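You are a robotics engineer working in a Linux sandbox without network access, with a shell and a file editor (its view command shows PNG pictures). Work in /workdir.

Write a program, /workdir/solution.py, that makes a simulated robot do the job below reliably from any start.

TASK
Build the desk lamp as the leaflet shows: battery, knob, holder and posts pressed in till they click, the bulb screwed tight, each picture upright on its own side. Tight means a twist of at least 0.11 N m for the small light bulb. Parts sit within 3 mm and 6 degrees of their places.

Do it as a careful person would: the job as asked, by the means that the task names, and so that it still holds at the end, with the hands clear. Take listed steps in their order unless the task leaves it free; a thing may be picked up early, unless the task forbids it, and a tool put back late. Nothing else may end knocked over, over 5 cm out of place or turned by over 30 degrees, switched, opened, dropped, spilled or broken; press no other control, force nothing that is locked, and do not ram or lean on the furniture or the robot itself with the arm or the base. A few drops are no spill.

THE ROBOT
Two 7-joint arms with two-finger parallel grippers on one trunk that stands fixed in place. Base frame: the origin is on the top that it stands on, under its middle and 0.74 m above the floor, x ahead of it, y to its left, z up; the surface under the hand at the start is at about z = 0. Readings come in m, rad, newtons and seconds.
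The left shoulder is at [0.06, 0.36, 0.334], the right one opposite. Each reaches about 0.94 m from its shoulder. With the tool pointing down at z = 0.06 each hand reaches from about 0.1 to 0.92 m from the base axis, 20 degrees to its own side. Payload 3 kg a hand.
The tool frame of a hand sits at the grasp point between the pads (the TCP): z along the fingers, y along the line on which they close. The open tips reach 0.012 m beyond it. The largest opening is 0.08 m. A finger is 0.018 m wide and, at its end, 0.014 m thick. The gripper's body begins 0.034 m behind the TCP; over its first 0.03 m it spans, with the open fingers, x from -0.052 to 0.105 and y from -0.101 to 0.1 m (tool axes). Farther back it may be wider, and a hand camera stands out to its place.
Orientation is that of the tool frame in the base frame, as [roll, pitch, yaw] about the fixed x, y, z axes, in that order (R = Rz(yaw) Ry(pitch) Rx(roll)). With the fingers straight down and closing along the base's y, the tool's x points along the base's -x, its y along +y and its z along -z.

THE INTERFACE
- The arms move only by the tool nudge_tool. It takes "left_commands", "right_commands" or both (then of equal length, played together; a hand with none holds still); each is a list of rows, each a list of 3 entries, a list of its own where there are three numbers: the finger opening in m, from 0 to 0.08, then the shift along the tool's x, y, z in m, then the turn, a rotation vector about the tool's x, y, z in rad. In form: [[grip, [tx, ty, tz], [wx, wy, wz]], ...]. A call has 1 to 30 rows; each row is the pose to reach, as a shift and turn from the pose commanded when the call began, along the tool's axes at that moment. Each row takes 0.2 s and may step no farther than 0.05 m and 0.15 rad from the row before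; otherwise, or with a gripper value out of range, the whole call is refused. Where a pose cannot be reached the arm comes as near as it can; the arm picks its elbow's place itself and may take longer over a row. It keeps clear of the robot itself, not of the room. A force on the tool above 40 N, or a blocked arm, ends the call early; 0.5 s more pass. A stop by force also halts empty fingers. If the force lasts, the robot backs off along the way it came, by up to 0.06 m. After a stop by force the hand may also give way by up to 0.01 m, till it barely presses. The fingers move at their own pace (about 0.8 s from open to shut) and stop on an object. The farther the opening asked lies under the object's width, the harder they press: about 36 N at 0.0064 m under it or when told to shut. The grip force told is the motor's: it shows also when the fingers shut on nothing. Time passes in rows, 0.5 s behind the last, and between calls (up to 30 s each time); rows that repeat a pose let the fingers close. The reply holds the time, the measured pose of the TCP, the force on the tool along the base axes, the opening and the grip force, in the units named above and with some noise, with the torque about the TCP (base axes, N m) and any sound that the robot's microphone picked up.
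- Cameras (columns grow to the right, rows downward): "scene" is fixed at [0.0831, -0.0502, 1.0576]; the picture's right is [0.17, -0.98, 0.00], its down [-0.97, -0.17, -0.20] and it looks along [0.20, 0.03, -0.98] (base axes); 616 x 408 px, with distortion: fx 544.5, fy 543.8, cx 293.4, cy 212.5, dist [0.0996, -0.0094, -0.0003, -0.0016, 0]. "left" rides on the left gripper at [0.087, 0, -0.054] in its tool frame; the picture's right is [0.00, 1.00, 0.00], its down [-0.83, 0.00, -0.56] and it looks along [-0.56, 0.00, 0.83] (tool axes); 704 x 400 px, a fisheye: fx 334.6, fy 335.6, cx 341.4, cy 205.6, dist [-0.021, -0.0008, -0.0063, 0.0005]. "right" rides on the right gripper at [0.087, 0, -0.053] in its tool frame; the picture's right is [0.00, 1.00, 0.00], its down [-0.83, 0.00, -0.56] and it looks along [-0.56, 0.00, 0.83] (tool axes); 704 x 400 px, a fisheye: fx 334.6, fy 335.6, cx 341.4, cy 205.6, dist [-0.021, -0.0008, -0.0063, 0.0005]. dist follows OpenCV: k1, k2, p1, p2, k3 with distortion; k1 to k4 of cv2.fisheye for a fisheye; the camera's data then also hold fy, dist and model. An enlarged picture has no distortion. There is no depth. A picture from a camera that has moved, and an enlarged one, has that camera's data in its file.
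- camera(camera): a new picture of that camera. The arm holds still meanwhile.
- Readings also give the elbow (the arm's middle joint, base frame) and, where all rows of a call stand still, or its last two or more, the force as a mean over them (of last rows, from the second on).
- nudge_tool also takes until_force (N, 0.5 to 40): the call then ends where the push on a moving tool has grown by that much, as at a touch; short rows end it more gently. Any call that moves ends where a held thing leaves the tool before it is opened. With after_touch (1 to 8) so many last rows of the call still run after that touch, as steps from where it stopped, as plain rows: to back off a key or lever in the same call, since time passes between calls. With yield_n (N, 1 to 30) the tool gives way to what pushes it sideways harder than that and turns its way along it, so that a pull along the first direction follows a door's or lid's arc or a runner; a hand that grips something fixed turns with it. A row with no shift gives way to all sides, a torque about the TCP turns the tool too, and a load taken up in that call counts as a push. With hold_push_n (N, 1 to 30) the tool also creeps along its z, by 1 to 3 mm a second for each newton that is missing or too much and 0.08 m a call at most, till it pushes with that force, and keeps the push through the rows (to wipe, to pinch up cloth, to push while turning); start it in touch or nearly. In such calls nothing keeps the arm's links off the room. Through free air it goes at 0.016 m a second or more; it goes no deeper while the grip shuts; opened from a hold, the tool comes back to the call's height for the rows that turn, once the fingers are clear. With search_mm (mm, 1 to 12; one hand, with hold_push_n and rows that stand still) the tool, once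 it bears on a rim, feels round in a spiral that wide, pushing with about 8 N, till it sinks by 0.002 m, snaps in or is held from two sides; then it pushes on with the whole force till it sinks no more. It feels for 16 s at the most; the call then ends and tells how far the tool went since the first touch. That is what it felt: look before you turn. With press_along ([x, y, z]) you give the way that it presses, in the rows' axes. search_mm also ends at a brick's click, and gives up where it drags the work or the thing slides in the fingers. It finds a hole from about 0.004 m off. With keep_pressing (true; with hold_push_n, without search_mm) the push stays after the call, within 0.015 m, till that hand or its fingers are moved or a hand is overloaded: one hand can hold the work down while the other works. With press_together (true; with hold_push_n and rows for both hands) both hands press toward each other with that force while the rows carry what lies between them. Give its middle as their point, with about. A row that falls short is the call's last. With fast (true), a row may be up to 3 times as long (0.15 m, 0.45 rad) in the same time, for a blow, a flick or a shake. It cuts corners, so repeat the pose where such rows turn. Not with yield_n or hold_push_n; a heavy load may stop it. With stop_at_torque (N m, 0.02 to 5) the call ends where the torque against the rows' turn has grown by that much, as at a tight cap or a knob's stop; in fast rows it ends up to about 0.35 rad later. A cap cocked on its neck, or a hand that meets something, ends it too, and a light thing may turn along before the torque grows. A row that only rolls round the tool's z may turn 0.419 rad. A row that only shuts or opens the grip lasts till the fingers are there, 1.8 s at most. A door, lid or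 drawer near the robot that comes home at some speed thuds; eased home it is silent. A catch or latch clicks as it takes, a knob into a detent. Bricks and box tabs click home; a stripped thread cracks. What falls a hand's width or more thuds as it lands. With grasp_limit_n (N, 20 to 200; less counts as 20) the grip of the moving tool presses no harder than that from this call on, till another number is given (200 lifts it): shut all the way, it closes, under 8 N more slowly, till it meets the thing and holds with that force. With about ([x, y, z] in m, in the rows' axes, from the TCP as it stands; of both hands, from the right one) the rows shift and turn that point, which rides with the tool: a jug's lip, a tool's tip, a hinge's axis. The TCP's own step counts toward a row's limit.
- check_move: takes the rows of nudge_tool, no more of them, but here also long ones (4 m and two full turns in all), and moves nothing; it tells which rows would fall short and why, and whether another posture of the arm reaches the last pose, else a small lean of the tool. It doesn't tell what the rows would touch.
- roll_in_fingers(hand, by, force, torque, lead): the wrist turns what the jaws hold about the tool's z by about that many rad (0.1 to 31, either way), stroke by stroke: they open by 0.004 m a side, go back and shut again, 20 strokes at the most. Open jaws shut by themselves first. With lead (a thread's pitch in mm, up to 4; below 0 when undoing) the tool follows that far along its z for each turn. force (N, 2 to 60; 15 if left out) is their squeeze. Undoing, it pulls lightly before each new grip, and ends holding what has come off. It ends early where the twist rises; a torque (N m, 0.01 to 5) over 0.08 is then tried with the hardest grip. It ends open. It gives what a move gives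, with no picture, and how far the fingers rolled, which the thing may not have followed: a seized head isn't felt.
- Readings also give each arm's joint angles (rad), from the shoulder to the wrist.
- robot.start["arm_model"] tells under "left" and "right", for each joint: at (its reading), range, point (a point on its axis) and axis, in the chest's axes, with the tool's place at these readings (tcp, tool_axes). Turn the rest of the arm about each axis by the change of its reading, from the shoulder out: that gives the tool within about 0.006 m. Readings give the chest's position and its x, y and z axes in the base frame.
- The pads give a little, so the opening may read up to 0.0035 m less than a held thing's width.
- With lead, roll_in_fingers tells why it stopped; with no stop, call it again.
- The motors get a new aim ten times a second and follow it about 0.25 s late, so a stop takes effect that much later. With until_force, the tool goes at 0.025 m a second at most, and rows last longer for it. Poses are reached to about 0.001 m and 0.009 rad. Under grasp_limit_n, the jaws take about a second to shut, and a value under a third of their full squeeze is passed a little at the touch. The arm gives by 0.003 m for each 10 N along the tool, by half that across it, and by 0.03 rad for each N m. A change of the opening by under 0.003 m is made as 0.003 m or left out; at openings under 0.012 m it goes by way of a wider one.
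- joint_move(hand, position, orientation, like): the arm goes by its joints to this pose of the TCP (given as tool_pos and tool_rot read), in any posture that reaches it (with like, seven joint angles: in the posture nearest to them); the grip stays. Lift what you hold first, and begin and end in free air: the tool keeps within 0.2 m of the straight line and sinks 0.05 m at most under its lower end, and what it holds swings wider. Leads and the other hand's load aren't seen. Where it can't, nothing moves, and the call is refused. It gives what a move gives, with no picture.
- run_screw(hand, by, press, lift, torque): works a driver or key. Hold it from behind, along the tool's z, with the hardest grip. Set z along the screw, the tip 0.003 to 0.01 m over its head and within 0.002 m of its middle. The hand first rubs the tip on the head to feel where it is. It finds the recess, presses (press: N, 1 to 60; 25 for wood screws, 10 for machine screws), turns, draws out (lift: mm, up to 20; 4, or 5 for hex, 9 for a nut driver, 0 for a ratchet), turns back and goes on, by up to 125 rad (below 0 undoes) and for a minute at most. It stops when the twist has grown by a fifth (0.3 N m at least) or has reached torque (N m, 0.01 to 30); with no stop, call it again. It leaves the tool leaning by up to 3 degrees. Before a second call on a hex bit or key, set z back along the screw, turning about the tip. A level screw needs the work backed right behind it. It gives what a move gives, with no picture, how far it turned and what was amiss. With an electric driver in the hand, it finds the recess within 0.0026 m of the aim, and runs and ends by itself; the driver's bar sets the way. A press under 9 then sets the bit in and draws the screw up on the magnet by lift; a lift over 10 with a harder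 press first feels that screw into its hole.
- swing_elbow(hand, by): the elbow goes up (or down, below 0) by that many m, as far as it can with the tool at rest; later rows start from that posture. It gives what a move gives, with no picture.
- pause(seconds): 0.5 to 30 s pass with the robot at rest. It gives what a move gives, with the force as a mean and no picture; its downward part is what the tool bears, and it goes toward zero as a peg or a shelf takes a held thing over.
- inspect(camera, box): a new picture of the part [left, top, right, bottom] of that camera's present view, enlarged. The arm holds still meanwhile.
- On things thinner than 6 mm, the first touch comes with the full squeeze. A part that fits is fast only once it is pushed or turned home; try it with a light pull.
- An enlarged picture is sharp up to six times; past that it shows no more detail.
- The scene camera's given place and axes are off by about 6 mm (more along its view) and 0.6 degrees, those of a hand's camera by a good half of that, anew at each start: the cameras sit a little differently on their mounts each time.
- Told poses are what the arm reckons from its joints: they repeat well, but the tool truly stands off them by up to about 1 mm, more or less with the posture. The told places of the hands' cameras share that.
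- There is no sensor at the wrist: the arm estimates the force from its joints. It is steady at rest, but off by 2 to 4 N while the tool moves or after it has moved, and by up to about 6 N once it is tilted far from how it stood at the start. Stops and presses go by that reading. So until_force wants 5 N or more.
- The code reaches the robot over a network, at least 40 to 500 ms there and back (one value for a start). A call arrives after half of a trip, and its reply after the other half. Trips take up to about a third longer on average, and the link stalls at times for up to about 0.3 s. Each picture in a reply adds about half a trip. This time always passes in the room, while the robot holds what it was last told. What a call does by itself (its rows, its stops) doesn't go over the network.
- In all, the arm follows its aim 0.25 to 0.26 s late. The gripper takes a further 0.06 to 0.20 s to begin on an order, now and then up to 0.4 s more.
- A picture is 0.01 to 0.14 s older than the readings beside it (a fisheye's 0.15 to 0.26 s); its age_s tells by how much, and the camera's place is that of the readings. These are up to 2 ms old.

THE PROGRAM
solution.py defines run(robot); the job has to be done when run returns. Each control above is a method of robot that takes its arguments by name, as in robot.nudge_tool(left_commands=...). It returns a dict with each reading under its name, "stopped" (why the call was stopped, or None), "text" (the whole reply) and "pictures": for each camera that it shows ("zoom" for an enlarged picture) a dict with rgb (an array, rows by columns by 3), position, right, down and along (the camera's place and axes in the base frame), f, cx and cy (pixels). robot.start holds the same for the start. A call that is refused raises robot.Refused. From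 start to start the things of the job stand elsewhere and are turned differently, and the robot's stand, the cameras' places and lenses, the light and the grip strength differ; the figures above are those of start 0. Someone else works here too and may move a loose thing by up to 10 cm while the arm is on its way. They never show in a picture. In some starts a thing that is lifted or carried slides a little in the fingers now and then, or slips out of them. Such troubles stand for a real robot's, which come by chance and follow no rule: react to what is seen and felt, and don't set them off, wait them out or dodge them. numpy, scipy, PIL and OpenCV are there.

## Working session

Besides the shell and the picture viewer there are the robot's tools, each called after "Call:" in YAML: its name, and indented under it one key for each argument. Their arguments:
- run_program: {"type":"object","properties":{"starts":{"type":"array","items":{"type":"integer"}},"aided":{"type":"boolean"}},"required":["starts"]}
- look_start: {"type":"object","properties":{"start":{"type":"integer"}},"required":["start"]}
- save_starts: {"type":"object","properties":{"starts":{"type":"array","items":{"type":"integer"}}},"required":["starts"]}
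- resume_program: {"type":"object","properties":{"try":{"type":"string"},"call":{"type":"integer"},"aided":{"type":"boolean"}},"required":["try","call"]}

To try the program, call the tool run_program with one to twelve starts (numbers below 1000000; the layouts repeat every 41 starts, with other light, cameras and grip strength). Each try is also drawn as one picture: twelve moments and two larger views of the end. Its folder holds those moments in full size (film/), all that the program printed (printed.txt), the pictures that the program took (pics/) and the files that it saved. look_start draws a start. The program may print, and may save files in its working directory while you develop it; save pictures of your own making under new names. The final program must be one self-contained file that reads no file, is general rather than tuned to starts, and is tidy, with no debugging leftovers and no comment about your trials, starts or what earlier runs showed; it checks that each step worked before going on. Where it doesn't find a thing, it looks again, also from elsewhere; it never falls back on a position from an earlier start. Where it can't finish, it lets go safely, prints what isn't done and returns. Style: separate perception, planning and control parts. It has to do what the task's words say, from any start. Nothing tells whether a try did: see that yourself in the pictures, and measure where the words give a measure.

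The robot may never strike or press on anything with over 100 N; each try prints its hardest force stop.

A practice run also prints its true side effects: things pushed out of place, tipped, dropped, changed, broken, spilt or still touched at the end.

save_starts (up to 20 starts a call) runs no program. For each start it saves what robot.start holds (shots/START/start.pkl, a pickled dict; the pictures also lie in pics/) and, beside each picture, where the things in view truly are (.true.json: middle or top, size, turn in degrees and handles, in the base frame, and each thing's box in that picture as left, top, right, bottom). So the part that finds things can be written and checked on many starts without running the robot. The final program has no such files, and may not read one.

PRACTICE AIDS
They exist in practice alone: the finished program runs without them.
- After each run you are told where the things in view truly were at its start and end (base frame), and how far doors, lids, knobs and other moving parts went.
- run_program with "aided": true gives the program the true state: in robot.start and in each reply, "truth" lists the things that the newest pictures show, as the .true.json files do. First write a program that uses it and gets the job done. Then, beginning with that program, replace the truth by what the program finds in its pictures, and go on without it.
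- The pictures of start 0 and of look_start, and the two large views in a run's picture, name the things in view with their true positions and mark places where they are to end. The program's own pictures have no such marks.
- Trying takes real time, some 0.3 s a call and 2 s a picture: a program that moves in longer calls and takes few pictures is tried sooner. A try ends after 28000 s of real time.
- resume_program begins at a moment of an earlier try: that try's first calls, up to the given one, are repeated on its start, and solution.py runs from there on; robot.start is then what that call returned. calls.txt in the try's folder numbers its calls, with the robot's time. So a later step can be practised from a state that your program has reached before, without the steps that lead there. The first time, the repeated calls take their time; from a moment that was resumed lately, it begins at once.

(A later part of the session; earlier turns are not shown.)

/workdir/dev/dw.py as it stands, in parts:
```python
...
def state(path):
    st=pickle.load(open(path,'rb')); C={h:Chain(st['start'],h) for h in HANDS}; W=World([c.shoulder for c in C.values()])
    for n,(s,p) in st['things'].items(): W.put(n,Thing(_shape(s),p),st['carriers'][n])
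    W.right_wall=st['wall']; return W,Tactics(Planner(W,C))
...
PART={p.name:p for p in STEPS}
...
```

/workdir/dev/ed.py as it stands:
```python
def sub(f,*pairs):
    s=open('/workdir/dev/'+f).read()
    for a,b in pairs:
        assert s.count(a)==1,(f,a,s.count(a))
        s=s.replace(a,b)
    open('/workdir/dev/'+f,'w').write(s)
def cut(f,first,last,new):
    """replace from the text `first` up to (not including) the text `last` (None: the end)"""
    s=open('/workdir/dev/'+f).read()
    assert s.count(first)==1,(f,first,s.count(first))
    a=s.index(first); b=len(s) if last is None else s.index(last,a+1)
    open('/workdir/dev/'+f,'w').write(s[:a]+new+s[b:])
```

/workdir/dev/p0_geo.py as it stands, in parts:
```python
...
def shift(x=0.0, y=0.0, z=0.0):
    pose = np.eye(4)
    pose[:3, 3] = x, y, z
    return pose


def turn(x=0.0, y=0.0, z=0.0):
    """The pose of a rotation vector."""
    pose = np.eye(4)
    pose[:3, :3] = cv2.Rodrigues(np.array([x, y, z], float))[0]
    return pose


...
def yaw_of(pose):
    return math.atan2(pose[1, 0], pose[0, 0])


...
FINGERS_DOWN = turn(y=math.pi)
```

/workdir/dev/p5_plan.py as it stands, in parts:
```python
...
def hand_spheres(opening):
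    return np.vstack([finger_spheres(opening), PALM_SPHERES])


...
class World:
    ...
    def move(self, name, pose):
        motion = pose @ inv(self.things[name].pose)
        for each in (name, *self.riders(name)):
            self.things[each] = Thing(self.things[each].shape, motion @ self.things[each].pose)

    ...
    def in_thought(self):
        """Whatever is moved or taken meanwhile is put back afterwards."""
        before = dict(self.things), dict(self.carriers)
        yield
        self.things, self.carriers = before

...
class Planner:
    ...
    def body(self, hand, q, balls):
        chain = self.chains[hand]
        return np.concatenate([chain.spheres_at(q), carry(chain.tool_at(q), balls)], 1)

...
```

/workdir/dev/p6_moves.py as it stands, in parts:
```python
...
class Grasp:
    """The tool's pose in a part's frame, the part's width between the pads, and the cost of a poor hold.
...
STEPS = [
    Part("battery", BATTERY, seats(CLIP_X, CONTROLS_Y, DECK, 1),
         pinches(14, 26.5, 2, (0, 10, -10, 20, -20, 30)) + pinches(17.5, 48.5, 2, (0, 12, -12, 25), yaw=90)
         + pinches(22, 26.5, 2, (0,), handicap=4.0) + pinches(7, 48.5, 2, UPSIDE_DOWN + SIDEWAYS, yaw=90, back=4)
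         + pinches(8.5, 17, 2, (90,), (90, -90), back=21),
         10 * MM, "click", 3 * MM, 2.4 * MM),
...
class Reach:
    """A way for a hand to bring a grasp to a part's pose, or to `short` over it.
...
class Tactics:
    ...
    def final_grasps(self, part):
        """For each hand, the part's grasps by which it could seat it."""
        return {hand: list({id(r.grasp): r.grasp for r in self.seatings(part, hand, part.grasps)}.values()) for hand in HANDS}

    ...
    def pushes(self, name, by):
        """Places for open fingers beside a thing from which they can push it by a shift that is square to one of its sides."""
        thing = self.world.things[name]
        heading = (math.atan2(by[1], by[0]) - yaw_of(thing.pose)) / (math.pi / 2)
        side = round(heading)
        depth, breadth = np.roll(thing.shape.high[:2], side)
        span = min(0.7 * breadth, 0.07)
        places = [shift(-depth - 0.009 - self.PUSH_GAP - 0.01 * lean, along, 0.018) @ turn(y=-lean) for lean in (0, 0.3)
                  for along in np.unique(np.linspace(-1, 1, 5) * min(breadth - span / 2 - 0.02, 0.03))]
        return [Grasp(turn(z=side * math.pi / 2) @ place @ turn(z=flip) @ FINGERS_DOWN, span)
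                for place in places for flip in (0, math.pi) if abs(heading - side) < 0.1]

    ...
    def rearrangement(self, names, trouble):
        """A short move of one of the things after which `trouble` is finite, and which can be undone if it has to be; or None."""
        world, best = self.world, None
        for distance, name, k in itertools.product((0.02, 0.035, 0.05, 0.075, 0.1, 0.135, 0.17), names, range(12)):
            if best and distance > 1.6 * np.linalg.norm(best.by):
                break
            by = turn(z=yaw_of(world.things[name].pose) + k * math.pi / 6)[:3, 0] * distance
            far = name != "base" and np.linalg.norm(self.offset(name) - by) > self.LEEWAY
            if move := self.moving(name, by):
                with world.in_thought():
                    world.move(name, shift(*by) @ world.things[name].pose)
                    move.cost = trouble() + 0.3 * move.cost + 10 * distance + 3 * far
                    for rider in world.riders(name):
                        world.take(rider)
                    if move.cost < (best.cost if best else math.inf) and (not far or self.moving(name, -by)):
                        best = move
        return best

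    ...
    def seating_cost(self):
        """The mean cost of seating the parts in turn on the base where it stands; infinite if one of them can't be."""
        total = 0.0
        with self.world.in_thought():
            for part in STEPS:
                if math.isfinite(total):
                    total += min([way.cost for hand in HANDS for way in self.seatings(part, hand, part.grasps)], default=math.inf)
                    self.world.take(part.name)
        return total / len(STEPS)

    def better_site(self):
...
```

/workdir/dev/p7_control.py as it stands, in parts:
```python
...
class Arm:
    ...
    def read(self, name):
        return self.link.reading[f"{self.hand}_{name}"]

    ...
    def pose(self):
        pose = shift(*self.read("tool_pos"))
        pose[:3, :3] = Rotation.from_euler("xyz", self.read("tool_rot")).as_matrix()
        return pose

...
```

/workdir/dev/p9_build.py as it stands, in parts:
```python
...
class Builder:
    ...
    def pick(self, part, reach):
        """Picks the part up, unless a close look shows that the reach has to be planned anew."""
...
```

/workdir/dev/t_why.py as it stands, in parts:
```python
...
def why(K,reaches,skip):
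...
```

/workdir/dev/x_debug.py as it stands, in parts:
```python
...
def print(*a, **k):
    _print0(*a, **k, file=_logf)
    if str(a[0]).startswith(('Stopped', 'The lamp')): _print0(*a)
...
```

```bash
cd /workdir/dev; cat t_sim.py t_why.py; cat layouts.json; cat p2_kit.py
```

```text
# Plays the Builder's decisions on a believed world, teleporting things.
import sys
ARGS=sys.argv[1:]
sys.argv=['x']; exec(open('dw.py').read().split("if __name__")[0])
for _f in ['p7_control','p8_scout','p9_build']: exec(open(f'/workdir/dev/{_f}.py').read())
from types import SimpleNamespace as NS
LAY={int(k):v for k,v in json.load(open('layouts.json')).items()}
def real(s):
    W,K=state(LAY[s]+'/state_battery.pkl')
    if s==29: W.right_wall=-.67
    if s==26: W.put('leaflet',Thing(LEAFLET,flat_pose(.631,.199,math.radians(-100))@shift(0,-.093,.006)@turn(x=math.pi/3)))
    return W,K
def random_world(seed):
    rng=np.random.default_rng(seed); W,K=state(LAY[20]+'/state_battery.pkl'); N=rng.normal; U=rng.uniform
    dx=rng.choice([0,-.05,-.1],p=[.6,.2,.2]); dy=rng.choice([0,-.05,-.1,-.2],p=[.4,.2,.3,.1]); W.right_wall=-.53+dy; W.back_wall=.75
    def fits(t,margin=.015):
        if t.corners[:,1].min()<W.right_wall+.06: return False
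        balls=thing_spheres(t); balls[:,3]/=1.2
        return room_to_boxes(balls[None],W.boxes()).min()>margin
    while True:
        W.things.clear(); W.carriers.clear()
        W.put('leaflet',Thing(LEAFLET,flat_pose(U(.525,.575)+dx,N(.11,.05)+dy,N(-1.59,.05),.006)@turn(x=math.pi/3)))
        def place(name,shape,f,rest=np.eye(4),margin=.015):
            for _ in range(200):
                x,y,a=f(); P=turn(z=a)@rest; t=Thing(shape,shift(*(np.array([x+dx,y+dy])-apply(P,shape.middle)[:2]))@P)
                if fits(t,margin): W.put(name,t); return True
        if not place('rack',RACK,lambda:(N(.425,.035),N(.375,.03),math.radians(U(80,118))),margin=.008): continue
        if not place('stand',STAND,lambda:(N(.365,.05),N(-.15,.04),math.radians(N(-90,11)))): continue
        if not place('base',BASE,lambda:(U(.17,.45),N(.09,.04),U(-3.14,3.14)),margin=.008): continue
        if not place('roof',ROOF,lambda:(U(.1,.31),U(.13,.38),U(-3,3))): continue
        if all(place(n,S,lambda:(U(.08,.6),U(-.36,.2),U(-3.14,3.14)),STANCES[S][0],.02) for n,S in (('battery',BATTERY),('knob',KNOB),('holder',HOLDER),('bulb',BULB))): break
    for n,p in zip(POST_NAMES,STAND_PLACES): W.put(n,Thing(POST,W.things['stand'].pose@shift(*np.array(p)*MM)),'stand')
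    for n,p in zip(('star','rocket','heart','tree'),RACK_PLACES): W.put(n,Thing(PANELS[n],W.things['rack'].pose@shift(*np.array(p)*MM)),'rack')
    return W,K
class Sim(Builder):
    def __init__(s,W,K):
        s.world,s.tactics=W,K; s.arms={h:NS(hand=h,part=None,grasp=None,joints=K.planner.homes[h]) for h in HANDS}
        s.source=None; s.fumbles=s.snatches=0; s.txt=[]
    def go(s,r,load=None):
        P=s.tactics.planner; balls=hand_spheres(r.grasp.opening)
        if load: balls=np.vstack([balls,thing_spheres(Thing(load.shape,inv(r.grasp.pose)))])
        if P.route(r.hand,P.homes[r.hand],r.posture,balls,s.tactics.parked[OTHER[r.hand]]) is None: s.txt.append('NOROUTE')
    def grab(s,part,r): a=s.arms[r.hand]; a.part,a.grasp=part,r.grasp
    def pick(s,part,r): s.go(r); s.source=(r.pose,s.world.carriers[part.name]); s.world.take(part.name); s.grab(part,r); s.txt.append(r.hand[0]+'%.0f'%r.cost)
    def snatch(s,part,r): s.go(r); s.snatches+=1; s.source,s.fumbles=None,s.FUMBLES; s.world.take(part.name); s.grab(part,r); s.txt.append('SNATCH')
    def drag(s,part,r,pull): s.go(r); s.snatches=0; s.world.move(part.name,shift(*pull)@r.pose); s.txt.append('DRAG')
    def put_down(s,part,r):
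        s.go(r,part); back=s.source and r.pose is s.source[0]; s.world.put(part.name,Thing(part.shape,r.pose),s.source[1] if back else None); s.arms[r.hand].part=None; s.fumbles=0; s.txt.append('_')
    def hand_over(s,part,g,t): s.arms[g.hand].part=None; s.grab(part,t); s.txt.append('~')
    def seat(s,part,r): s.go(r,part); s.arms[r.hand].part=None; s.world.put(part.name,Thing(part.shape,r.pose),'base'); s.txt.append('>%.0f'%r.cost)
    def slide(s,m):
        s.go(m.reach); t=s.world.things[m.name]
        if m.name!='base': s.tactics.origins.setdefault(m.name,t.middle)
        s.world.move(m.name,shift(*m.by)@t.pose); s.txt.append('[%s %s %s %d,%d]'%('TOW' if m.towed else 'PUSH',m.name,m.reach.hand[0],*m.by[:2]*1e3))
    def play(s):
        s.arrange(s.tactics.better_site); s.tactics.tried=[]
        for part in STEPS:
            s.txt.append(' '+part.name[:3]+':'); s.snatches=0
            for _ in range(14):
                if s.is_seated(part): break
                try: s.advance(part)
                except DeadEnd: s.txt.append('DEAD'); return False
            else: s.txt.append('LOOP'); return False
        s.arrange(s.tactics.way_back)
        if s.tactics.out_of_place(): s.txt.append('STRAYED'); return False
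        return True
if ARGS:
    for k in eval(ARGS[0]):
        W,K=real(k) if k<100 else random_world(k); t0=time.time(); S=Sim(W,K); ok=S.play()
        print(k,'ok  ' if ok else 'FAIL',''.join(S.txt),'%.0fs'%(time.time()-t0),flush=True)
        if not ok: plot(W,f='/workdir/tmp/fail%d.png'%k)
import sys
args=sys.argv[1:]
sys.argv=['x']; exec(open('dw.py').read().split("if __name__")[0])
def why(K,reaches,skip):
    P=K.planner; W=K.world; out=[]
    names=['rightwall','backwall']+['mount%d'%i for i in range(len(W.mounts))]+[n for n,t in W.things.items() if n not in skip for b in t.shape.bulk]
    boxes=W.boxes(skip)
    for r in reaches:
        balls=np.vstack([hand_spheres(r.grasp.opening),finger_spheres(r.grasp.width)])
        path=np.linspace(r.before,r.tool,5); placed=carry(path,balls)
        rooms=[room_to_boxes(placed,[b]).min() for b in boxes]; k=int(np.argmin(rooms)); head=P.headroom(path,balls).min()
        txt='%s yaw %4.0f lean %2.0f w %.0f | hand %.1f %s head %.1f |'%(r.hand[0],math.degrees(yaw_of(r.tool@FINGERS_DOWN)),math.degrees(lean_of(r.tool@FINGERS_DOWN)),r.grasp.width*1e3,rooms[k]*1e3,names[k],head*1e3)
        ch=P.chains[r.hand]
        for roll in ch.ELBOW_ROLLS:
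            q,v=ch.follow(path[None,::2],roll)
            if not v[0]: txt+=' noIK'; continue
            q=q[0]; body=P.body(r.hand,q,PALM_SPHERES[::2]); links=body[:,:len(ch.balls)]
            rs=[room_to_boxes(links[:,ch.link_of>=2],[b]).min() for b in boxes]; k=int(np.argmin(rs))
            self_=room_between(body[:,len(ch.balls)-2:],links[:,ch.link_of<=1]).min(); oth=room_between(body,K.parked[OTHER[r.hand]]).min()-.01
            m=min((rs[k],names[k]),(self_,'self'),(oth,'other'),(room_to_boxes(links,W.walls()).min(),'wall')); txt+=' %s%.0f'%(m[1],m[0]*1e3)
        print(txt)
def picks(K,part,grasps=None):
    pose=K.world.things[part.name].pose; rs=[]
    for g in grasps or part.grasps:
        tool=pose@g.pose
        if tool[2,2]>-.8 or abs(tool[2,1])>.45: continue
        back=K.lift_needed(tool,g)/-tool[2,2]; g=replace(g,pose=g.pose@shift(z=-back))
        rs+=[Reach(h,g,pose,pose@g.pose@shift(z=-.06)) for h in HANDS]
    why(K,sorted(rs,key=lambda r:r.hand),[part.name])
def seatw(K,part):
    ups=[g for g in part.grasps if lean_of(g.pose@FINGERS_DOWN)<.6]; pose=K.world.things['base'].pose@part.seats[0]
    why(K,[Reach(h,g,pose,shift(z=part.entry+K.HOVER)@pose@g.pose) for h in HANDS for g in ups],[part.name])
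if args:
    f='/workdir/runs/'+args[0]; W,K=state(f); part=PART[pickle.load(open(f,'rb'))['part']]; plot(W)
    (picks if args[1]=='pick' else seatw)(K,part); print('wall',W.right_wall)
{"0": "/workdir/runs/036_start41", "1": "/workdir/runs/037_start42", "2": "/workdir/runs/035_start43", "3": "/workdir/runs/037_start44", "9": "/workdir/runs/035_start50", "4": "/workdir/runs/037_start45", "5": "/workdir/runs/035_start46", "10": "/workdir/runs/035_start51", "11": "/workdir/runs/037_start52", "6": "/workdir/runs/037_start47", "7": "/workdir/runs/035_start48", "8": "/workdir/runs/035_start49", "12": "/workdir/runs/035_start53", "13": "/workdir/runs/035_start54", "14": "/workdir/runs/037_start55", "15": "/workdir/runs/035_start56", "16": "/workdir/runs/035_start57", "17": "/workdir/runs/034_start17", "18": "/workdir/runs/035_start59", "19": "/workdir/runs/033_start19", "20": "/workdir/runs/038_start20", "21": "/workdir/runs/038_start21", "22": "/workdir/runs/038_start22", "23": "/workdir/runs/038_start23", "24": "/workdir/runs/038_start24", "25": "/workdir/runs/038_start25", "26": "/workdir/runs/038_start26", "27": "/workdir/runs/038_start27", "28": "/workdir/runs/038_start28", "29": "/workdir/runs/038_start29", "30": "/workdir/runs/038_start30", "31": "/workdir/runs/038_start31"}

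# ======================================================================================
# The kit. The base's frame has x toward the knob's side and y toward the back.
# ======================================================================================

DECK = 20.0
LAMP_AXIS_Y = 30.0
POST_HOLES = [(x, LAMP_AXIS_Y + y) for y in (40, -40) for x in (-40, 40)]
CLIP_X, SHAFT_X, CONTROLS_Y = -25.0, 36.0, -58.0
STAND_PLACES = [(x, 35.0, 18.0) for x in (-78, -26, 26, 78)]
RACK_PLACES = [(x, 0.0, 4.0) for x in (-123, -41, 41, 123)]
QUADRANTS = [(s, t) for s in (-1, 1) for t in (-1, 1)]


def clip_walls():
    ends = [box((s * 25, s * 27.5), 32.8, (DECK, 29)) for s in (-1, 1)]
    sides = [box((s * 12, s * 25), (t * 13.9, t * 16.4), (DECK, 29)) for s, t in QUADRANTS]
    return [wall + (CLIP_X, CONTROLS_Y, 0) for wall in ends + sides]


def post_pieces(at=(0, 0, 0)):
    prongs = [np.vstack([box((2 * s, 8 * s), (2 * t, 8 * t), (0, 106)), box((3 * s, 8 * s), (3 * t, 8 * t), (106, 110))])
              for s, t in QUADRANTS]
    return [*[Solid(prong + at, DARK) for prong in prongs], Solid(box(8, 8, (0, 110)) + at, DARK, traced=False),
            Solid(lathe((3, 110), (3, 117.8), (1.8, 119)) + at, DARK)]


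def peg(width):
    return np.vstack([square(width, 0), square(width, -9.6), square(width - 2.8, -11)])


def panel_shape(colour, *half):
    """A panel whose picture is given by the right half of its outline, from the bottom up."""
    rim = np.array([(x, -1.5, z) for x, z in half] + [(-x, -1.5, z) for x, z in half[-2:0:-1]])
    return Shape(Solid(np.vstack([box(71, 3, (3, 109)), box(67, 3, (0, 3))]), WOOD),
                 Mark(rim, colour, traced=False), Mark(rim * (-1, -1, 1), colour, traced=False))


BASE = Shape(
    Solid(box(120, 180, (2.3, DECK)), WOOD),
    *[Mark(square(10.8, DECK, x, y)) for x, y in POST_HOLES], Mark(square(14.8, DECK, 0, LAMP_AXIS_Y)),
    *[Solid(wall, DARK) for wall in clip_walls()],
    Solid(lathe((8, DECK), (8, 24), x=SHAFT_X, y=CONTROLS_Y)),
    Solid(lathe((3, 24), (3, 34), (2, 35), x=SHAFT_X, y=CONTROLS_Y)),
    bulk=[box(120, 180, (0, DECK)), *clip_walls(), box(7, 7, (DECK, 35)) + (SHAFT_X, CONTROLS_Y, 0)])
BATTERY = Shape(
    Solid(rounded(box((-24.25, 20.75), 26.5, (0, 17)), 1.5), BLUE),
    Mark(square(1, 0) * (11.5, 24.5, 0) + (14, 0, 17), WHITE),
    Solid(box((20.75, 24.25), 20, (5, 12)), traced=False))
KNOB = Shape(Solid(lathe((11.8, 0), (11.8, 15), (10.5, 16.5)), RED), Mark(ring(3.3, 0)[::-1], DARK))
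HOLDER = Shape(Solid(lathe((14, 0), (14, 26)), WHITE), Solid(peg(14), WHITE), Mark(ring(7.3, 26), ANY))
BULB = Shape(
    Solid(lathe(*[(17.5 * math.cos(a), 43.5 + 17.5 * math.sin(a)) for a in np.linspace(-0.35, 1.5, 13)], (9.4, 24)), WHITE),
    Solid(lathe((8.4, 17.4), (12.4, 34)), WHITE), Solid(lathe((3.7, 0), (6.7, 3), (6.7, 18))),
    bulk=[box(35, 35, (28, 61)), box(22, 22, (17, 28)), box(14, 14, (0, 17))])
POST = Shape(*post_pieces(), Solid(peg(10), DARK))
PANELS = {
    "tree": panel_shape(GREEN, (0, 17), (5, 17), (5, 27), (26, 27), (11, 49), (20, 49), (7, 69), (14, 69), (0, 91)),
    "rocket": panel_shape(BLUE, (0, 28), (9, 28), (24, 19), (24, 34), (14, 47), (14, 65), (9, 81), (0, 91)),
    "star": panel_shape(YELLOW, (0, 40), (17, 30), (13, 50), (27, 62), (9, 64), (0, 82)),
    "heart": panel_shape(RED, (0, 26), (10, 40), (20, 51), (26, 62), (24, 74), (16, 80), (7, 79), (0, 68))}
ROOF = Shape(
    Solid(box(108, 108, (0, 6)), WOOD),
    *[Mark(ring(3.8, 6, 40 * s, 40 * t), ANY) for s, t in QUADRANTS],
    *[Mark(ring(5, 6, 12 * (s + t), 12 * (s - t)), ANY) for s, t in QUADRANTS],
    Solid(lathe((9, 6), (9, 23), (8, 24)), DARK), bulk=[box(108, 108, (0, 6)), box(18, 18, (6, 24))])

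STAND = Shape(Solid(box(200, 110, (0, 18)), WOOD), *[Mark(square(16, 18, x, -30)) for x in (-52, 52)])
FULL_STAND = Shape(*STAND.pieces, *[Solid(box(16, 16, (0, 110)) + at, DARK) for at in STAND_PLACES], kind=STAND)
RACK = Shape(Solid(box(332, 60, (0, 20)), WOOD))
FULL_RACK = Shape(*RACK.pieces, *[Solid(box(71, 3, (16, 109)) + at, traced=False) for at in RACK_PLACES], kind=RACK)
SHADE = Shape(Solid(box(83, 83, (DECK, 130)) + (0, LAMP_AXIS_Y, 0), traced=False))
LEAFLET = Shape(Solid(box(420, (0, 300), (-3, 0)), WHITE), bulk=[box(420, (-6, 300), (-170, 0))])
LEAFLET_FOOT = Shape(Solid(box(420, (0, 70), (-3, 0)), WHITE))
FINGER = Shape(Solid(box(19, (0, 15), (-8.5, 12))),
               Solid([(x, y, z) for x in (-10, 10) for y, z in ((9, -8), (15, 12), (19, -8), (30, -34), (19, -34))]))
PALM = Shape(Solid(box(48, 208, (-150, -34))), Solid(box((-52, 115), 48, (-95, -40))))


def stances(shape, turns, *tilts, period=2 * math.pi):
    """The ways in which a shape may rest on the table: each tilt, turned in steps about the vertical."""
    rests = [shift(z=-apply(tilt, shape.points)[:, 2].min()) @ tilt for tilt in tilts or [np.eye(4)]]
    return [turn(z=period * k / turns) @ rest for rest in rests for k in range(turns)]


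ON_SIDE, ON_HEAD = turn(y=math.pi / 2), turn(x=math.pi)
STANCES = {
    BASE: stances(BASE, 60), STAND: stances(STAND, 60), RACK: stances(RACK, 45, period=math.pi),
    LEAFLET_FOOT: [turn(z=a - math.pi / 2) @ shift(z=0.006) @ turn(x=math.pi / 3) for a in np.linspace(-0.4, 0.4, 21)],
    BATTERY: stances(BATTERY, 24), KNOB: stances(KNOB, 1), HOLDER: stances(HOLDER, 24, ON_SIDE),
    BULB: stances(BULB, 24, turn(y=1.31)), ROOF: stances(ROOF, 15, period=math.pi / 2)}
# How each part may lie after a fall.
TUMBLES = {
    BATTERY: stances(BATTERY, 24, *[turn(x=k * math.pi / 2) for k in range(4)], turn(y=-math.pi / 2)),
    KNOB: STANCES[KNOB] + stances(KNOB, 1, ON_HEAD) + stances(KNOB, 16, ON_SIDE),
    HOLDER: STANCES[HOLDER] + stances(HOLDER, 3, ON_HEAD, period=math.pi / 2),
    BULB: STANCES[BULB], ROOF: STANCES[ROOF], POST: stances(POST, 48, ON_SIDE),
    **{shape: stances(shape, 48, turn(x=math.pi / 2), ON_SIDE) for shape in PANELS.values()}}
```

```bash
cd /workdir/dev; export OMP_NUM_THREADS=1; time python3 t_sim.py '[24]'; cat dw.py | head -60
```

```text
24 FAIL  bat:r3>2 kno:SNATCH_r1>1 hol:l3_l1~>0 bul:l1~>0 pos:r1>0 pos:r1>0 pos:r1>1 pos:r1>1 tre:DEAD 39s
import pickle,json,sys,time,glob
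for _f in ['p0_geo','p1_shapes','p2_kit','p3_vision','p4_find','p5_plan','p6_moves']: exec(open(f'/workdir/dev/{_f}.py').read())
np.set_printoptions(precision=2,suppress=True,linewidth=170)
def _shape(n): return Shape(*[globals()[t](p/MM,c,tr) for t,p,c,tr in n]) if isinstance(n,list) else PANELS[n] if n in PANELS else globals()[n]
def state(path):
    st=pickle.load(open(path,'rb')); C={h:Chain(st['start'],h) for h in HANDS}; W=World([c.shoulder for c in C.values()])
    for n,(s,p) in st['things'].items(): W.put(n,Thing(_shape(s),p),st['carriers'][n])
    W.right_wall=st['wall']; return W,Tactics(Planner(W,C))
def plot(W,balls=None,f='/workdir/tmp/a.png',k=800):
    im=np.full((int(.9*k),int(1.3*k),3),255,'u1'); px=lambda p:np.c_[(.65-p[:,1])*k,(.82-p[:,0])*k].astype(np.int32)
    for P,b in W.boxes()[2:]:
        c=apply(P,b); cv2.polylines(im,[cv2.convexHull(px(c))],True,(0,0,0) if c[:,2].max()>.05 else (0,140,0),1)
    for n,t in W.things.items(): cv2.putText(im,n,tuple(px(t.middle[None])[0].tolist()),0,.35,(200,0,0))
    if balls is not None:
        for b in balls: cv2.circle(im,tuple(px(b[None,:3])[0].tolist()),int(b[3]*k),(0,0,255),1)
    if f: cv2.imwrite(f,im)
    return im
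PART={p.name:p for p in STEPS}
def fits(run):
    out=[]
    with open(f'/workdir/runs/{run}/fits.pkl','rb') as f:
        while True:
            try: out.append(pickle.load(f))
            except EOFError: return {o['n']:o for o in out}
def fview(o):
    return View(dict(rgb=cv2.imdecode(o['jpg'],1),f=o['f'],cx=o['c'][0],cy=o['c'][1]),o['cam'],o['balance'],[Thing(_shape(n),p) for n,p in o['hands']])
def fblock(o): return [Thing(_shape(n),p) for n,p in o['blockers']]
def G(im,gam=.55): return (255*(im[...,::-1]/255.)**gam).astype('u1')
def draw(v,items,im=None):
    im=G(v.rgb).copy() if im is None else im
    for shape,pose,b in items:
        L=outline(v,shape,inv(v.pose)@pose,b,500)
        for p,r in zip(L.pixels,L.rim): cv2.circle(im,tuple((p*16).round().astype(int)),14,(0,255,255) if r else (255,0,255),-1,cv2.LINE_AA,4)
    return im
def tile(ims,cols,w=None):
    if w: ims=[cv2.resize(i,(w,int(w*i.shape[0]/i.shape[1])),interpolation=cv2.INTER_AREA) for i in ims]
    H=max(i.shape[0] for i in ims); Wd=max(i.shape[1] for i in ims); ims=[np.pad(i,((0,H-i.shape[0]),(0,Wd-i.shape[1]),(0,0))) for i in ims]
    while len(ims)%cols: ims.append(ims[0]*0)
    cv2.imwrite('/workdir/tmp/a.png',np.vstack([np.hstack(ims[i:i+cols]) for i in range(0,len(ims),cols)]))
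def show(run,ns,cols=3,w=520):
    F=fits(run); ims=[]
    for n in ns:
        o=F[n]; v=fview(o); im=draw(v,[(_shape(o['shape']),o['pose'],fblock(o))]); cv2.putText(im,'%d %s %.2f'%(n,o['who'],o['match']),(8,28),0,.9,(255,255,255),2); ims.append(im)
    tile(ims,cols,w)
if __name__=='__main__' and len(sys.argv)>2 and sys.argv[0].endswith('dw.py'): show(sys.argv[1],eval(sys.argv[2]),*map(int,sys.argv[3:]))
real	0m39.930s
user	0m37.706s
sys	0m2.117s
```

View /workdir/tmp/fail24.png

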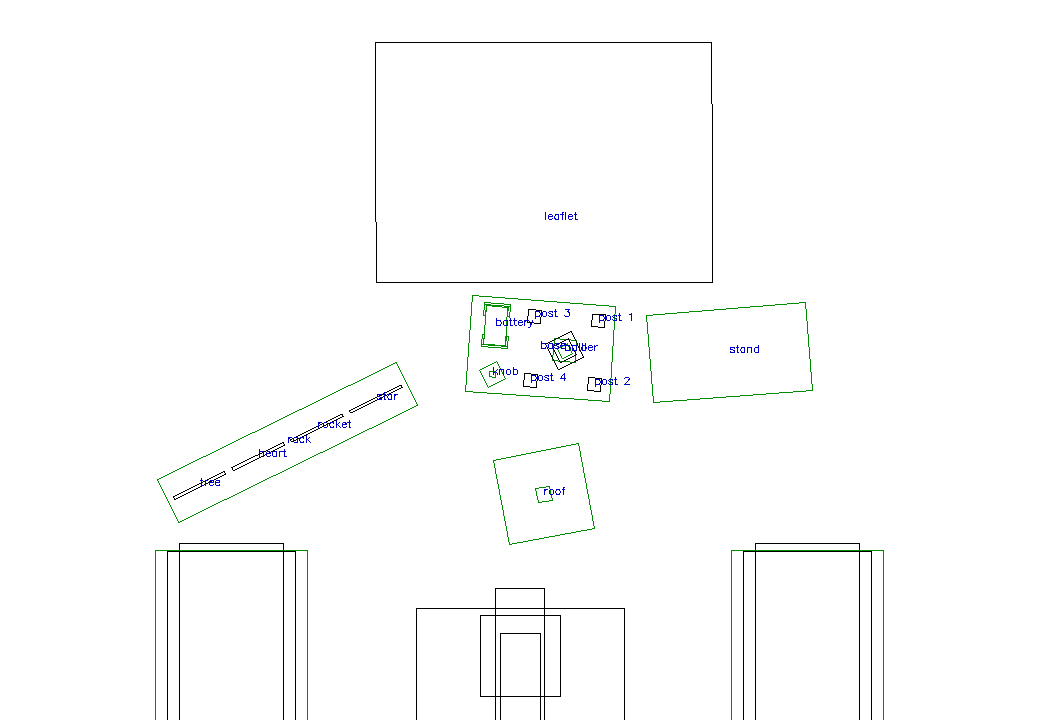

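```bash
cd /workdir/dev; export OMP_NUM_THREADS=1; python3 t_why.py 038_start24/state_tree.pkl pick; python3 - <<'E'
import sys
sys.argv=['x']; exec(open('/workdir/dev/dw.py').read().split("if __name__")[0])
W,K=state('/workdir/runs/038_start24/state_tree.pkl')
for h,c in K.planner.chains.items(): print(h,c.low,c.high,K.planner.homes[h]); print(c.points)
E
```

```text
l yaw  116 lean  0 w 3 | hand -25.3 mount4 head 82.4 | noIK noIK noIK noIK noIK
l yaw  116 lean 15 w 3 | hand -44.6 mount4 head 81.6 | noIK noIK noIK noIK noIK
l yaw  116 lean 15 w 3 | hand -19.9 mount4 head 81.6 | noIK noIK noIK noIK noIK
l yaw  -64 lean  0 w 3 | hand -25.3 mount4 head 82.4 | noIK noIK noIK noIK noIK
l yaw  -64 lean 15 w 3 | hand -19.9 mount4 head 81.6 | noIK noIK noIK noIK noIK
l yaw  -64 lean 15 w 3 | hand -44.6 mount4 head 81.6 | noIK noIK noIK noIK noIK
l yaw  116 lean  0 w 3 | hand -25.3 mount4 head 90.4 | noIK noIK noIK noIK noIK
l yaw  116 lean 15 w 3 | hand -44.6 mount4 head 89.6 | noIK noIK noIK noIK noIK
l yaw  116 lean 15 w 3 | hand -19.9 mount4 head 89.6 | noIK noIK noIK noIK noIK
l yaw  -64 lean  0 w 3 | hand -25.3 mount4 head 90.4 | noIK noIK noIK noIK noIK
l yaw  -64 lean 15 w 3 | hand -19.9 mount4 head 89.6 | noIK noIK noIK noIK noIK
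l yaw  -64 lean 15 w 3 | hand -44.6 mount4 head 89.6 | noIK noIK noIK noIK noIK
r yaw  116 lean  0 w 3 | hand -25.3 mount4 head 82.4 | other-80 other-65 other-100 mount4-56 other-106
r yaw  116 lean 15 w 3 | hand -44.6 mount4 head 81.6 | noIK noIK noIK noIK noIK
r yaw  116 lean 15 w 3 | hand -19.9 mount4 head 81.6 | other-67 other-44 other-88 other-14 other-102
r yaw  -64 lean  0 w 3 | hand -25.3 mount4 head 82.4 | noIK noIK noIK mount4-56 noIK
r yaw  -64 lean 15 w 3 | hand -19.9 mount4 head 81.6 | noIK noIK noIK other-14 other-102
r yaw  -64 lean 15 w 3 | hand -44.6 mount4 head 81.6 | noIK noIK noIK noIK noIK
r yaw  116 lean  0 w 3 | hand -25.3 mount4 head 90.4 | other-79 other-65 other-100 other-54 other-108
r yaw  116 lean 15 w 3 | hand -44.6 mount4 head 89.6 | noIK noIK noIK noIK noIK
r yaw  116 lean 15 w 3 | hand -19.9 mount4 head 89.6 | other-67 other-45 other-87 other-16 other-102
r yaw  -64 lean  0 w 3 | hand -25.3 mount4 head 90.4 | noIK noIK noIK other-54 noIK
r yaw  -64 lean 15 w 3 | hand -19.9 mount4 head 89.6 | noIK noIK noIK other-16 other-102
r yaw  -64 lean 15 w 3 | hand -44.6 mount4 head 89.6 | noIK noIK noIK noIK noIK
wall -0.625
left [-2.86 -1.73 -2.86  0.1  -2.86 -0.58 -3.65] [2.86 1.73 2.86 3.04 2.86 3.12 2.08] [ 0.07 -0.92  0.    2.48 -0.    1.58  0.07]
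[[0.06 0.36 0.33]
 [0.06 0.36 0.33]
 [0.18 0.3  0.62]
 [0.25 0.26 0.58]
 [0.59 0.08 0.54]
 [0.59 0.08 0.54]
 [0.67 0.04 0.43]]
right [-2.86 -1.73 -2.86  0.1  -2.86 -0.58 -3.65] [2.86 1.73 2.86 3.04 2.86 3.12 2.08] [ 0.07 -0.92  0.    2.48 -0.    1.58  0.07]
[[ 0.06 -0.36  0.33]
 [ 0.06 -0.36  0.33]
 [-0.06 -0.34  0.63]
 [ 0.02 -0.35  0.66]
 [ 0.38 -0.41  0.51]
 [ 0.38 -0.41  0.51]
 [ 0.47 -0.42  0.41]]
```

```bash
cd /workdir/dev; export OMP_NUM_THREADS=1; cat > /tmp/t.py <<'E'
exec(open('/workdir/dev/t_why.py').read())
W,K=state('/workdir/runs/038_start24/state_tree.pkl'); P=K.planner; part=PART['tree']
finals=K.final_grasps(part)
rack=W.things['rack']
for swing in (0,.5,1.0):
    q=P.homes['left'].copy(); q[0]+=swing
    K.parked['left']=P.body('left',q,hand_spheres(.08))[0]
    out=[]
    for d in (.02,.035,.05,.075,.1):
        with W.in_thought():
            W.move('rack',shift(*(-d*rack.pose[:3,1]*np.sign(-rack.pose[0,1])))@rack.pose)
            c=K.pick(part,W.things['tree'].pose,finals); out.append((d,round(c.cost,1),c.reach and c.reach.hand))
    print(swing,out,W.things['tree'].middle)
K.parked['left']=P.body('left',P.homes['left'],hand_spheres(.08))[0]
by=rack.pose[:3,1]*np.sign(rack.pose[0,1])*.035
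side=round((math.atan2(by[1],by[0])-yaw_of(rack.pose))/(math.pi/2))
for lean in (.15,.22,.3,.45):
  for along in (-.045,-.03,0):
    print(lean,along)
    gs=[Grasp(turn(z=side*math.pi/2)@shift(-.03-.009-.009-.01*lean,along,.018)@turn(y=-lean)@turn(z=f)@FINGERS_DOWN,.07) for f in (0,math.pi)]
    why(K,[Reach('right',g,rack.pose,shift(z=.06)@rack.pose@g.pose) for g in gs],[])
E
python3 /tmp/t.py
```

```text
0 [(0.02, inf, None), (0.035, inf, None), (0.05, inf, None), (0.075, inf, None), (0.1, inf, None)] [0.21 0.4  0.06]
0.5 [(0.02, inf, None), (0.035, inf, None), (0.05, inf, None), (0.075, inf, None), (0.1, inf, None)] [0.21 0.4  0.06]
1.0 [(0.02, inf, None), (0.035, inf, None), (0.05, inf, None), (0.075, inf, None), (0.1, inf, None)] [0.21 0.4  0.06]
0.15 -0.045
r yaw   26 lean  8 w 70 | hand 2.4 rocket head 4.2 | mount214 other47 mount2-60 other47 mount2-95
r yaw -154 lean  8 w 70 | hand -11.3 rocket head 4.2 | mount214 other47 mount2-60 other47 mount2-95
0.15 -0.03
r yaw   26 lean  8 w 70 | hand 2.4 rocket head 4.2 | mount28 other35 mount2-65 other35 mount2-98
r yaw -154 lean  8 w 70 | hand -11.3 rocket head 4.2 | mount28 other35 mount2-65 other35 mount2-98
0.15 0
r yaw   26 lean  8 w 70 | hand 2.4 rocket head 4.2 | mount2-4 other13 mount2-73 other13 mount2-94
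r yaw -154 lean  8 w 70 | hand -4.5 heart head 4.2 | mount2-4 other13 mount2-73 other13 mount2-94
0.22 -0.045
r yaw   26 lean 12 w 70 | hand 7.8 rocket head 4.0 | mount216 other38 mount2-66 other38 mount2-92
r yaw -154 lean 12 w 70 | hand -6.9 rocket head 4.0 | mount216 other38 mount2-66 other38 mount2-91
0.22 -0.03
r yaw   26 lean 12 w 70 | hand 7.8 rocket head 4.0 | mount29 other25 mount2-70 other25 mount2-94
r yaw -154 lean 12 w 70 | hand -6.9 rocket head 4.0 | mount29 other25 mount2-70 other25 mount2-94
0.22 0
r yaw   26 lean 12 w 70 | hand -4.9 mount4 head 4.0 | mount2-3 other2 mount2-78 other2 mount2-89
r yaw -154 lean 12 w 70 | hand -4.9 mount4 head 4.0 | mount2-3 other2 mount2-78 other2 mount2-89
0.3 -0.045
r yaw   26 lean 17 w 70 | hand 8.6 mount4 head 3.8 | mount218 other29 mount2-70 other29 mount2-86
r yaw -154 lean 17 w 70 | hand -8.3 rocket head 3.8 | mount217 other29 mount2-70 other29 mount2-86
0.3 -0.03
r yaw   26 lean 17 w 70 | hand -0.9 mount4 head 3.8 | mount211 other16 mount2-74 other16 mount2-83
r yaw -154 lean 17 w 70 | hand -8.3 rocket head 3.8 | mount211 other16 mount2-74 other16 mount2-83
0.3 0
r yaw   26 lean 17 w 70 | hand -14.1 mount4 head 3.8 | other-9 other-9 mount2-82 other-9 mount2-78
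r yaw -154 lean 17 w 70 | hand -14.1 mount4 head 3.8 | other-9 other-9 mount2-82 other-9 mount2-78
0.45 -0.045
r yaw   26 lean 26 w 70 | hand -0.3 mount4 head 3.6 | mount217 noIK mount2-47 noIK mount2-83
r yaw -154 lean 26 w 70 | hand -19.7 rocket head 3.6 | mount217 other21 mount2-47 other21 mount2-84
0.45 -0.03
r yaw   26 lean 26 w 70 | hand -14.4 mount4 head 3.6 | other7 noIK mount2-57 noIK mount2-79
r yaw -154 lean 26 w 70 | hand -19.7 rocket head 3.6 | other7 other7 mount2-57 other7 mount2-80
0.45 0
r yaw   26 lean 26 w 70 | hand -30.8 mount4 head 3.6 | other-21 noIK mount2-73 other-21 mount2-71
r yaw -154 lean 26 w 70 | hand -30.8 mount4 head 3.6 | other-21 other-21 mount2-73 other-21 mount2-71
```

```bash
cd /workdir/dev; export OMP_NUM_THREADS=1; cat > /tmp/e.py <<'E'
from ed import *
sub('p6_moves.py',("@ turn(y=-lean) for lean in (0, 0.3)\n","@ turn(y=-lean) for lean in (0, 0.2, 0.35)\n"))
E
PYTHONPATH=. python3 /tmp/e.py; time python3 t_sim.py '[24]' & python3 t_sim.py '[28,9]'; wait
```

```text
24 ok    bat:r3>2 kno:SNATCH_r1>1 hol:l3_l1~>0 bul:l1~>0 pos:r1>0 pos:r1>0 pos:r1>1 pos:r1>1 tre:[PUSH rack r 152,74]l1>1 roc:l1>0 sta:l0>0 hea:l1>0 roo:l1>0[PUSH rack l -152,-74] 46s
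28 ok   [TOW base r 15,-12] bat:r2>2 kno:r0>1 hol:l0~>1 bul:r1_r0~>1 pos:l0>1 pos:r1>1 pos:r0>2 pos:r0>1 tre:l1>2 roc:l1>2 sta:l1>1 hea:l1>1 roo:r3>0 85s
9 ok   [PUSH base r 31,-95] bat:r0>2 kno:r1>2 hol:l0~>1 bul:l1~>1 pos:l0>0 pos:l0>0 pos:r0NOROUTE>1 pos:l0>2 tre:l1>0 roc:l1>1 sta:l0>1 hea:l1>1 roo:l2>1 64s
real	0m46.820s
user	0m44.493s
sys	0m1.546s
```

```bash
cd /workdir/dev; export OMP_NUM_THREADS=1; cat > /tmp/e.py <<'E'
from ed import *
sub('p6_moves.py',("            if best and distance > 1.6 * np.linalg.norm(best.by):\n","            if distance > enough:\n"),
("        world, best = self.world, None\n","        world, best, enough = self.world, None, math.inf\n"),
("                        best = move\n","                        best, enough = move, min(enough, distance + 0.04)\n"),
("                    move.cost = trouble() + 0.3 * move.cost + 10 * distance + 3 * far\n","                    move.cost = trouble() + 0.3 * move.cost + 10 * distance + 3 * far\n"),
('"""The mean cost of seating the parts in turn on the base where it stands; infinite if one of them can\'t be."""','"""The cost of seating the parts in turn on the base where it stands; infinite if one of them can\'t be."""'),
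("        return total / len(STEPS)\n","        return total / 2\n"))
E
PYTHONPATH=. python3 /tmp/e.py; (python3 t_sim.py '[28,0,1,2,3,4,5,6,7,8,9,10,11,12]' > /tmp/s1.txt 2>&1 &  python3 t_sim.py '[13,14,15,16,17,18,19,20,21,22,23,25,26,27,29,30,31]' > /tmp/s2.txt 2>&1; wait); cat /tmp/s1.txt /tmp/s2.txt
```

```text
28 ok   [TOW base r 49,-7] bat:r2>2 kno:r0>1 hol:l1~>1 bul:l2~>1 pos:l0>1 pos:r1>1 pos:r0>1 pos:r0>1 tre:l1>2 roc:l1>2 sta:l0>2 hea:l1>1 roo:r3>0 182s
0 ok    bat:l3_l1>1 kno:r1>1 hol:r0~>0 bul:r0~>0 pos:r1>0 pos:r1>0 pos:r2>1 pos:r1>1 tre:l1>1 roc:l1>1 sta:l0>1 hea:l1>0 roo:r2>0 24s
1 ok    bat:r1>1 kno:l1>1 hol:l0_l0~>0 bul:l0_l0~>0 pos:l0>1 pos:r1>1 pos:r0>0 pos:r0>1 tre:l0>1 roc:l1>1 sta:r2>1 hea:l1>1 roo:r4>0 35s
2 ok    bat:l0>1 kno:l2>1 hol:l1_l0~>0 bul:r0~>0 pos:l0>0 pos:l1>1 pos:r0>0 pos:r0>1 tre:l1>1 roc:l1>1 sta:l0>1 hea:l1>0 roo:r1>0 26s
3 ok    bat:l1>1 kno:l1>1 hol:r2_l1~>0 bul:l1~>0 pos:r1>0 pos:r1>0 pos:r1>0 pos:r1>1 tre:l0>0 roc:l1>0 sta:l0>0 hea:l0>0 roo:r2>0 25s
4 ok    bat:l3>2 kno:r1>1 hol:l0_r0~>1 bul:r0_r1~>1 pos:l0>1 pos:r0>0 pos:r0>1 pos:r0>1 tre:l1>1 roc:l1>1 sta:l0>1 hea:l1>1 roo:r3>0 31s
5 ok    bat:r1>2 kno:r2>1 hol:l1~>0 bul:r0~>0 pos:l0>0 pos:r1>0 pos:r0>0 pos:r0>1 tre:l0>1 roc:l1>1 sta:l0>1 hea:l0>1 roo:l2>1 26s
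6 ok    bat:r0>2 kno:r0>1 hol:l0~>0 bul:r2_r0~>0 pos:l0>0 pos:l1>0 pos:r0>1 pos:r1>1 tre:l1>0 roc:l2>1 sta:l1>1 hea:l1>1 roo:r2>0 27s
7 ok    bat:r0>1 kno:l1>1 hol:r1~>1 bul:l0_r0~>1 pos:r0>0 pos:r1>1 pos:r0>0 pos:r0>1 tre:l1>2 roc:l1>1 sta:l0>1 hea:l0>1 roo:r4>1 32s
8 ok    bat:l0>1 kno:l2>1 hol:r0~>0 bul:l4~>0 pos:r1>0 pos:r1>0 pos:r1>0 pos:r1>1 tre:l0>0 roc:l1>0 sta:l0>0 hea:l0>0 roo:r2>0 23s
9 ok   [PUSH base r 31,-95] bat:r0>2 kno:r1>2 hol:l0~>1 bul:l1~>1 pos:l0>0 pos:l0>0 pos:r0NOROUTE>1 pos:l0>2 tre:l1>0 roc:l1>1 sta:l0>1 hea:l1>1 roo:l2>1 64s
10 ok    bat:r0>1 kno:l1>1 hol:r0~>0 bul:l2_l1~>0 pos:l0>0 pos:r1>0 pos:r1>0 pos:r1>1 tre:l0>0 roc:l1>0 sta:l0>0 hea:l0>0 roo:r2>0 25s
11 ok    bat:l2>1 kno:r0>1 hol:SNATCH_l1~>0 bul:l0~>0 pos:r1>0 pos:r1>0 pos:r2>0 pos:r1>1 tre:l0>1 roc:l1>0 sta:l0>1 hea:l0>0 roo:r3>0 26s
12 ok    bat:r0>1 kno:l1>1 hol:r1~>0 bul:l0_r2~>0 pos:l1>0 pos:r1>0 pos:r2>0 pos:r1>1 tre:l1>0 roc:l1>0 sta:l0>0 hea:l1>0 roo:r2>1 26s
13 ok    bat:l1>1 kno:l3>1 hol:r1~>0 bul:r1~>0 pos:r0>0 pos:r0>1 pos:r0>0 pos:r0>1 tre:l0>0 roc:l1>0 sta:l0>0 hea:l0>0 roo:r3>0 24s
14 ok    bat:l1>2 kno:l2>1 hol:r1~>0 bul:r1~>0 pos:l0>0 pos:r1>0 pos:r1>0 pos:r1>1 tre:r6>1 roc:l1>1 sta:l1>0 hea:r3>0 roo:r2>0 26s
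15 ok    bat:r0>2 kno:r0>1 hol:r1~>0 bul:l0_r1~>0 pos:l0>0 pos:r1>0 pos:r0>1 pos:r1>1 tre:l1>0 roc:l1>1 sta:l0>0 hea:l1>1 roo:r3>1 30s
16 ok    bat:l0>1 kno:r1>1 hol:l0~>0 bul:r2~>0 pos:r0>0 pos:r1>0 pos:r0>0 pos:r0>1 tre:l0>1 roc:l1>0 sta:l0>0 hea:l0>0 roo:r2>0 24s
17 ok    bat:l2>3 kno:l2>1 hol:l0~>0 bul:l4~>0 pos:l0>0 pos:l0>0 pos:l1>0 pos:r1>1 tre:l1>0 roc:l1>0 sta:l0>1 hea:l1>1 roo:r3>0 25s
18 ok    bat:r3>2 kno:r0>1 hol:l1~>0 bul:l0~>0 pos:l0>0 pos:r0>0 pos:r0>0 pos:r0>1 tre:l1>0 roc:l1>1 sta:l0>0 hea:l1>1 roo:r3>1 26s
19 ok    bat:l4>2 kno:l2>1 hol:l1~>0 bul:SNATCH_r1~>0 pos:r1>0 pos:r1>0 pos:r0>0 pos:r1>1 tre:l1>0 roc:l1>0 sta:l0>0 hea:l1>0 roo:r3>0 25s
20 ok    bat:r1>1 kno:l2>1 hol:l0~>0 bul:r2_r1~>0 pos:r0>0 pos:r0>0 pos:r0>0 pos:r0>1 tre:l1>1 roc:l1>0 sta:l0>0 hea:l1>0 roo:r2>0 25s
21 ok    bat:l1>2 kno:SNATCH_r0>1 hol:l1~>1 bul:l2~>0 pos:l0>0 pos:l1>1 pos:l1>1 pos:r1>1 tre:l0>1 roc:l1>1 sta:l0>1 hea:l0>1 roo:r4>1 34s
22 ok    bat:l0>1 kno:r0>1 hol:l0~>0 bul:r0~>0 pos:l1>0 pos:l1>0 pos:l2>0 pos:l3>1 tre:l0>0 roc:l1>0 sta:l0>0 hea:l0>0 roo:r3>0 22s
23 ok    bat:r1>1 kno:r0>1 hol:l0_l3~>0 bul:l0~>0 pos:r1>0 pos:r1>1 pos:r1>0 pos:r1>1 tre:l1>2 roc:l1>1 sta:l1>2 hea:l0>1 roo:l2>1 30s
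25 ok    bat:r2>2 kno:r0>1 hol:l1~>0 bul:r1~>0 pos:r1>0 pos:r1>0 pos:r1>0 pos:r1>1 tre:l1>1 roc:l1>0 sta:l0>0 hea:l1>0 roo:r3>0 21s
26 ok    bat:r2>2 kno:l0>1 hol:r1~>0 bul:r0~>0 pos:l0>0 pos:r1>0 pos:l1>0 pos:l2>1 tre:l0>0 roc:l1>1 sta:l0>0 hea:l1>1 roo:l2>1 25s
27 ok    bat:l3>2 kno:l2>1 hol:r1~>1 bul:r0~>1 pos:l1>2 pos:l0>1 pos:r0>2 pos:r0>1 tre:l2>2 roc:l1>2 sta:l0>1 hea:l1>1 roo:r3>0 31s
29 ok    bat:r1>2 kno:l4>1 hol:r1_r1~>1 bul:r2_r1~>1 pos:l3>1 pos:r1>1 pos:l4>2 pos:r1>1 tre:r4>2 roc:l1>2 sta:l0>0 hea:l0>1 roo:l2>1 34s
30 ok    bat:r0>1 kno:r2>1 hol:r1~>0 bul:r0_r1~>0 pos:l0>0 pos:r0>0 pos:r0>0 pos:r0>1 tre:l0>0 roc:l1>0 sta:l0>0 hea:l1>0 roo:l2>1 26s
31 ok    bat:r2>2 kno:r1>1 hol:r0~>0 bul:r1~>0 pos:l1>0 pos:r1>0 pos:r2>0 pos:r2>1 tre:l1>0 roc:l1>0 sta:l0>0 hea:l1>0 roo:r2>0 22s
```

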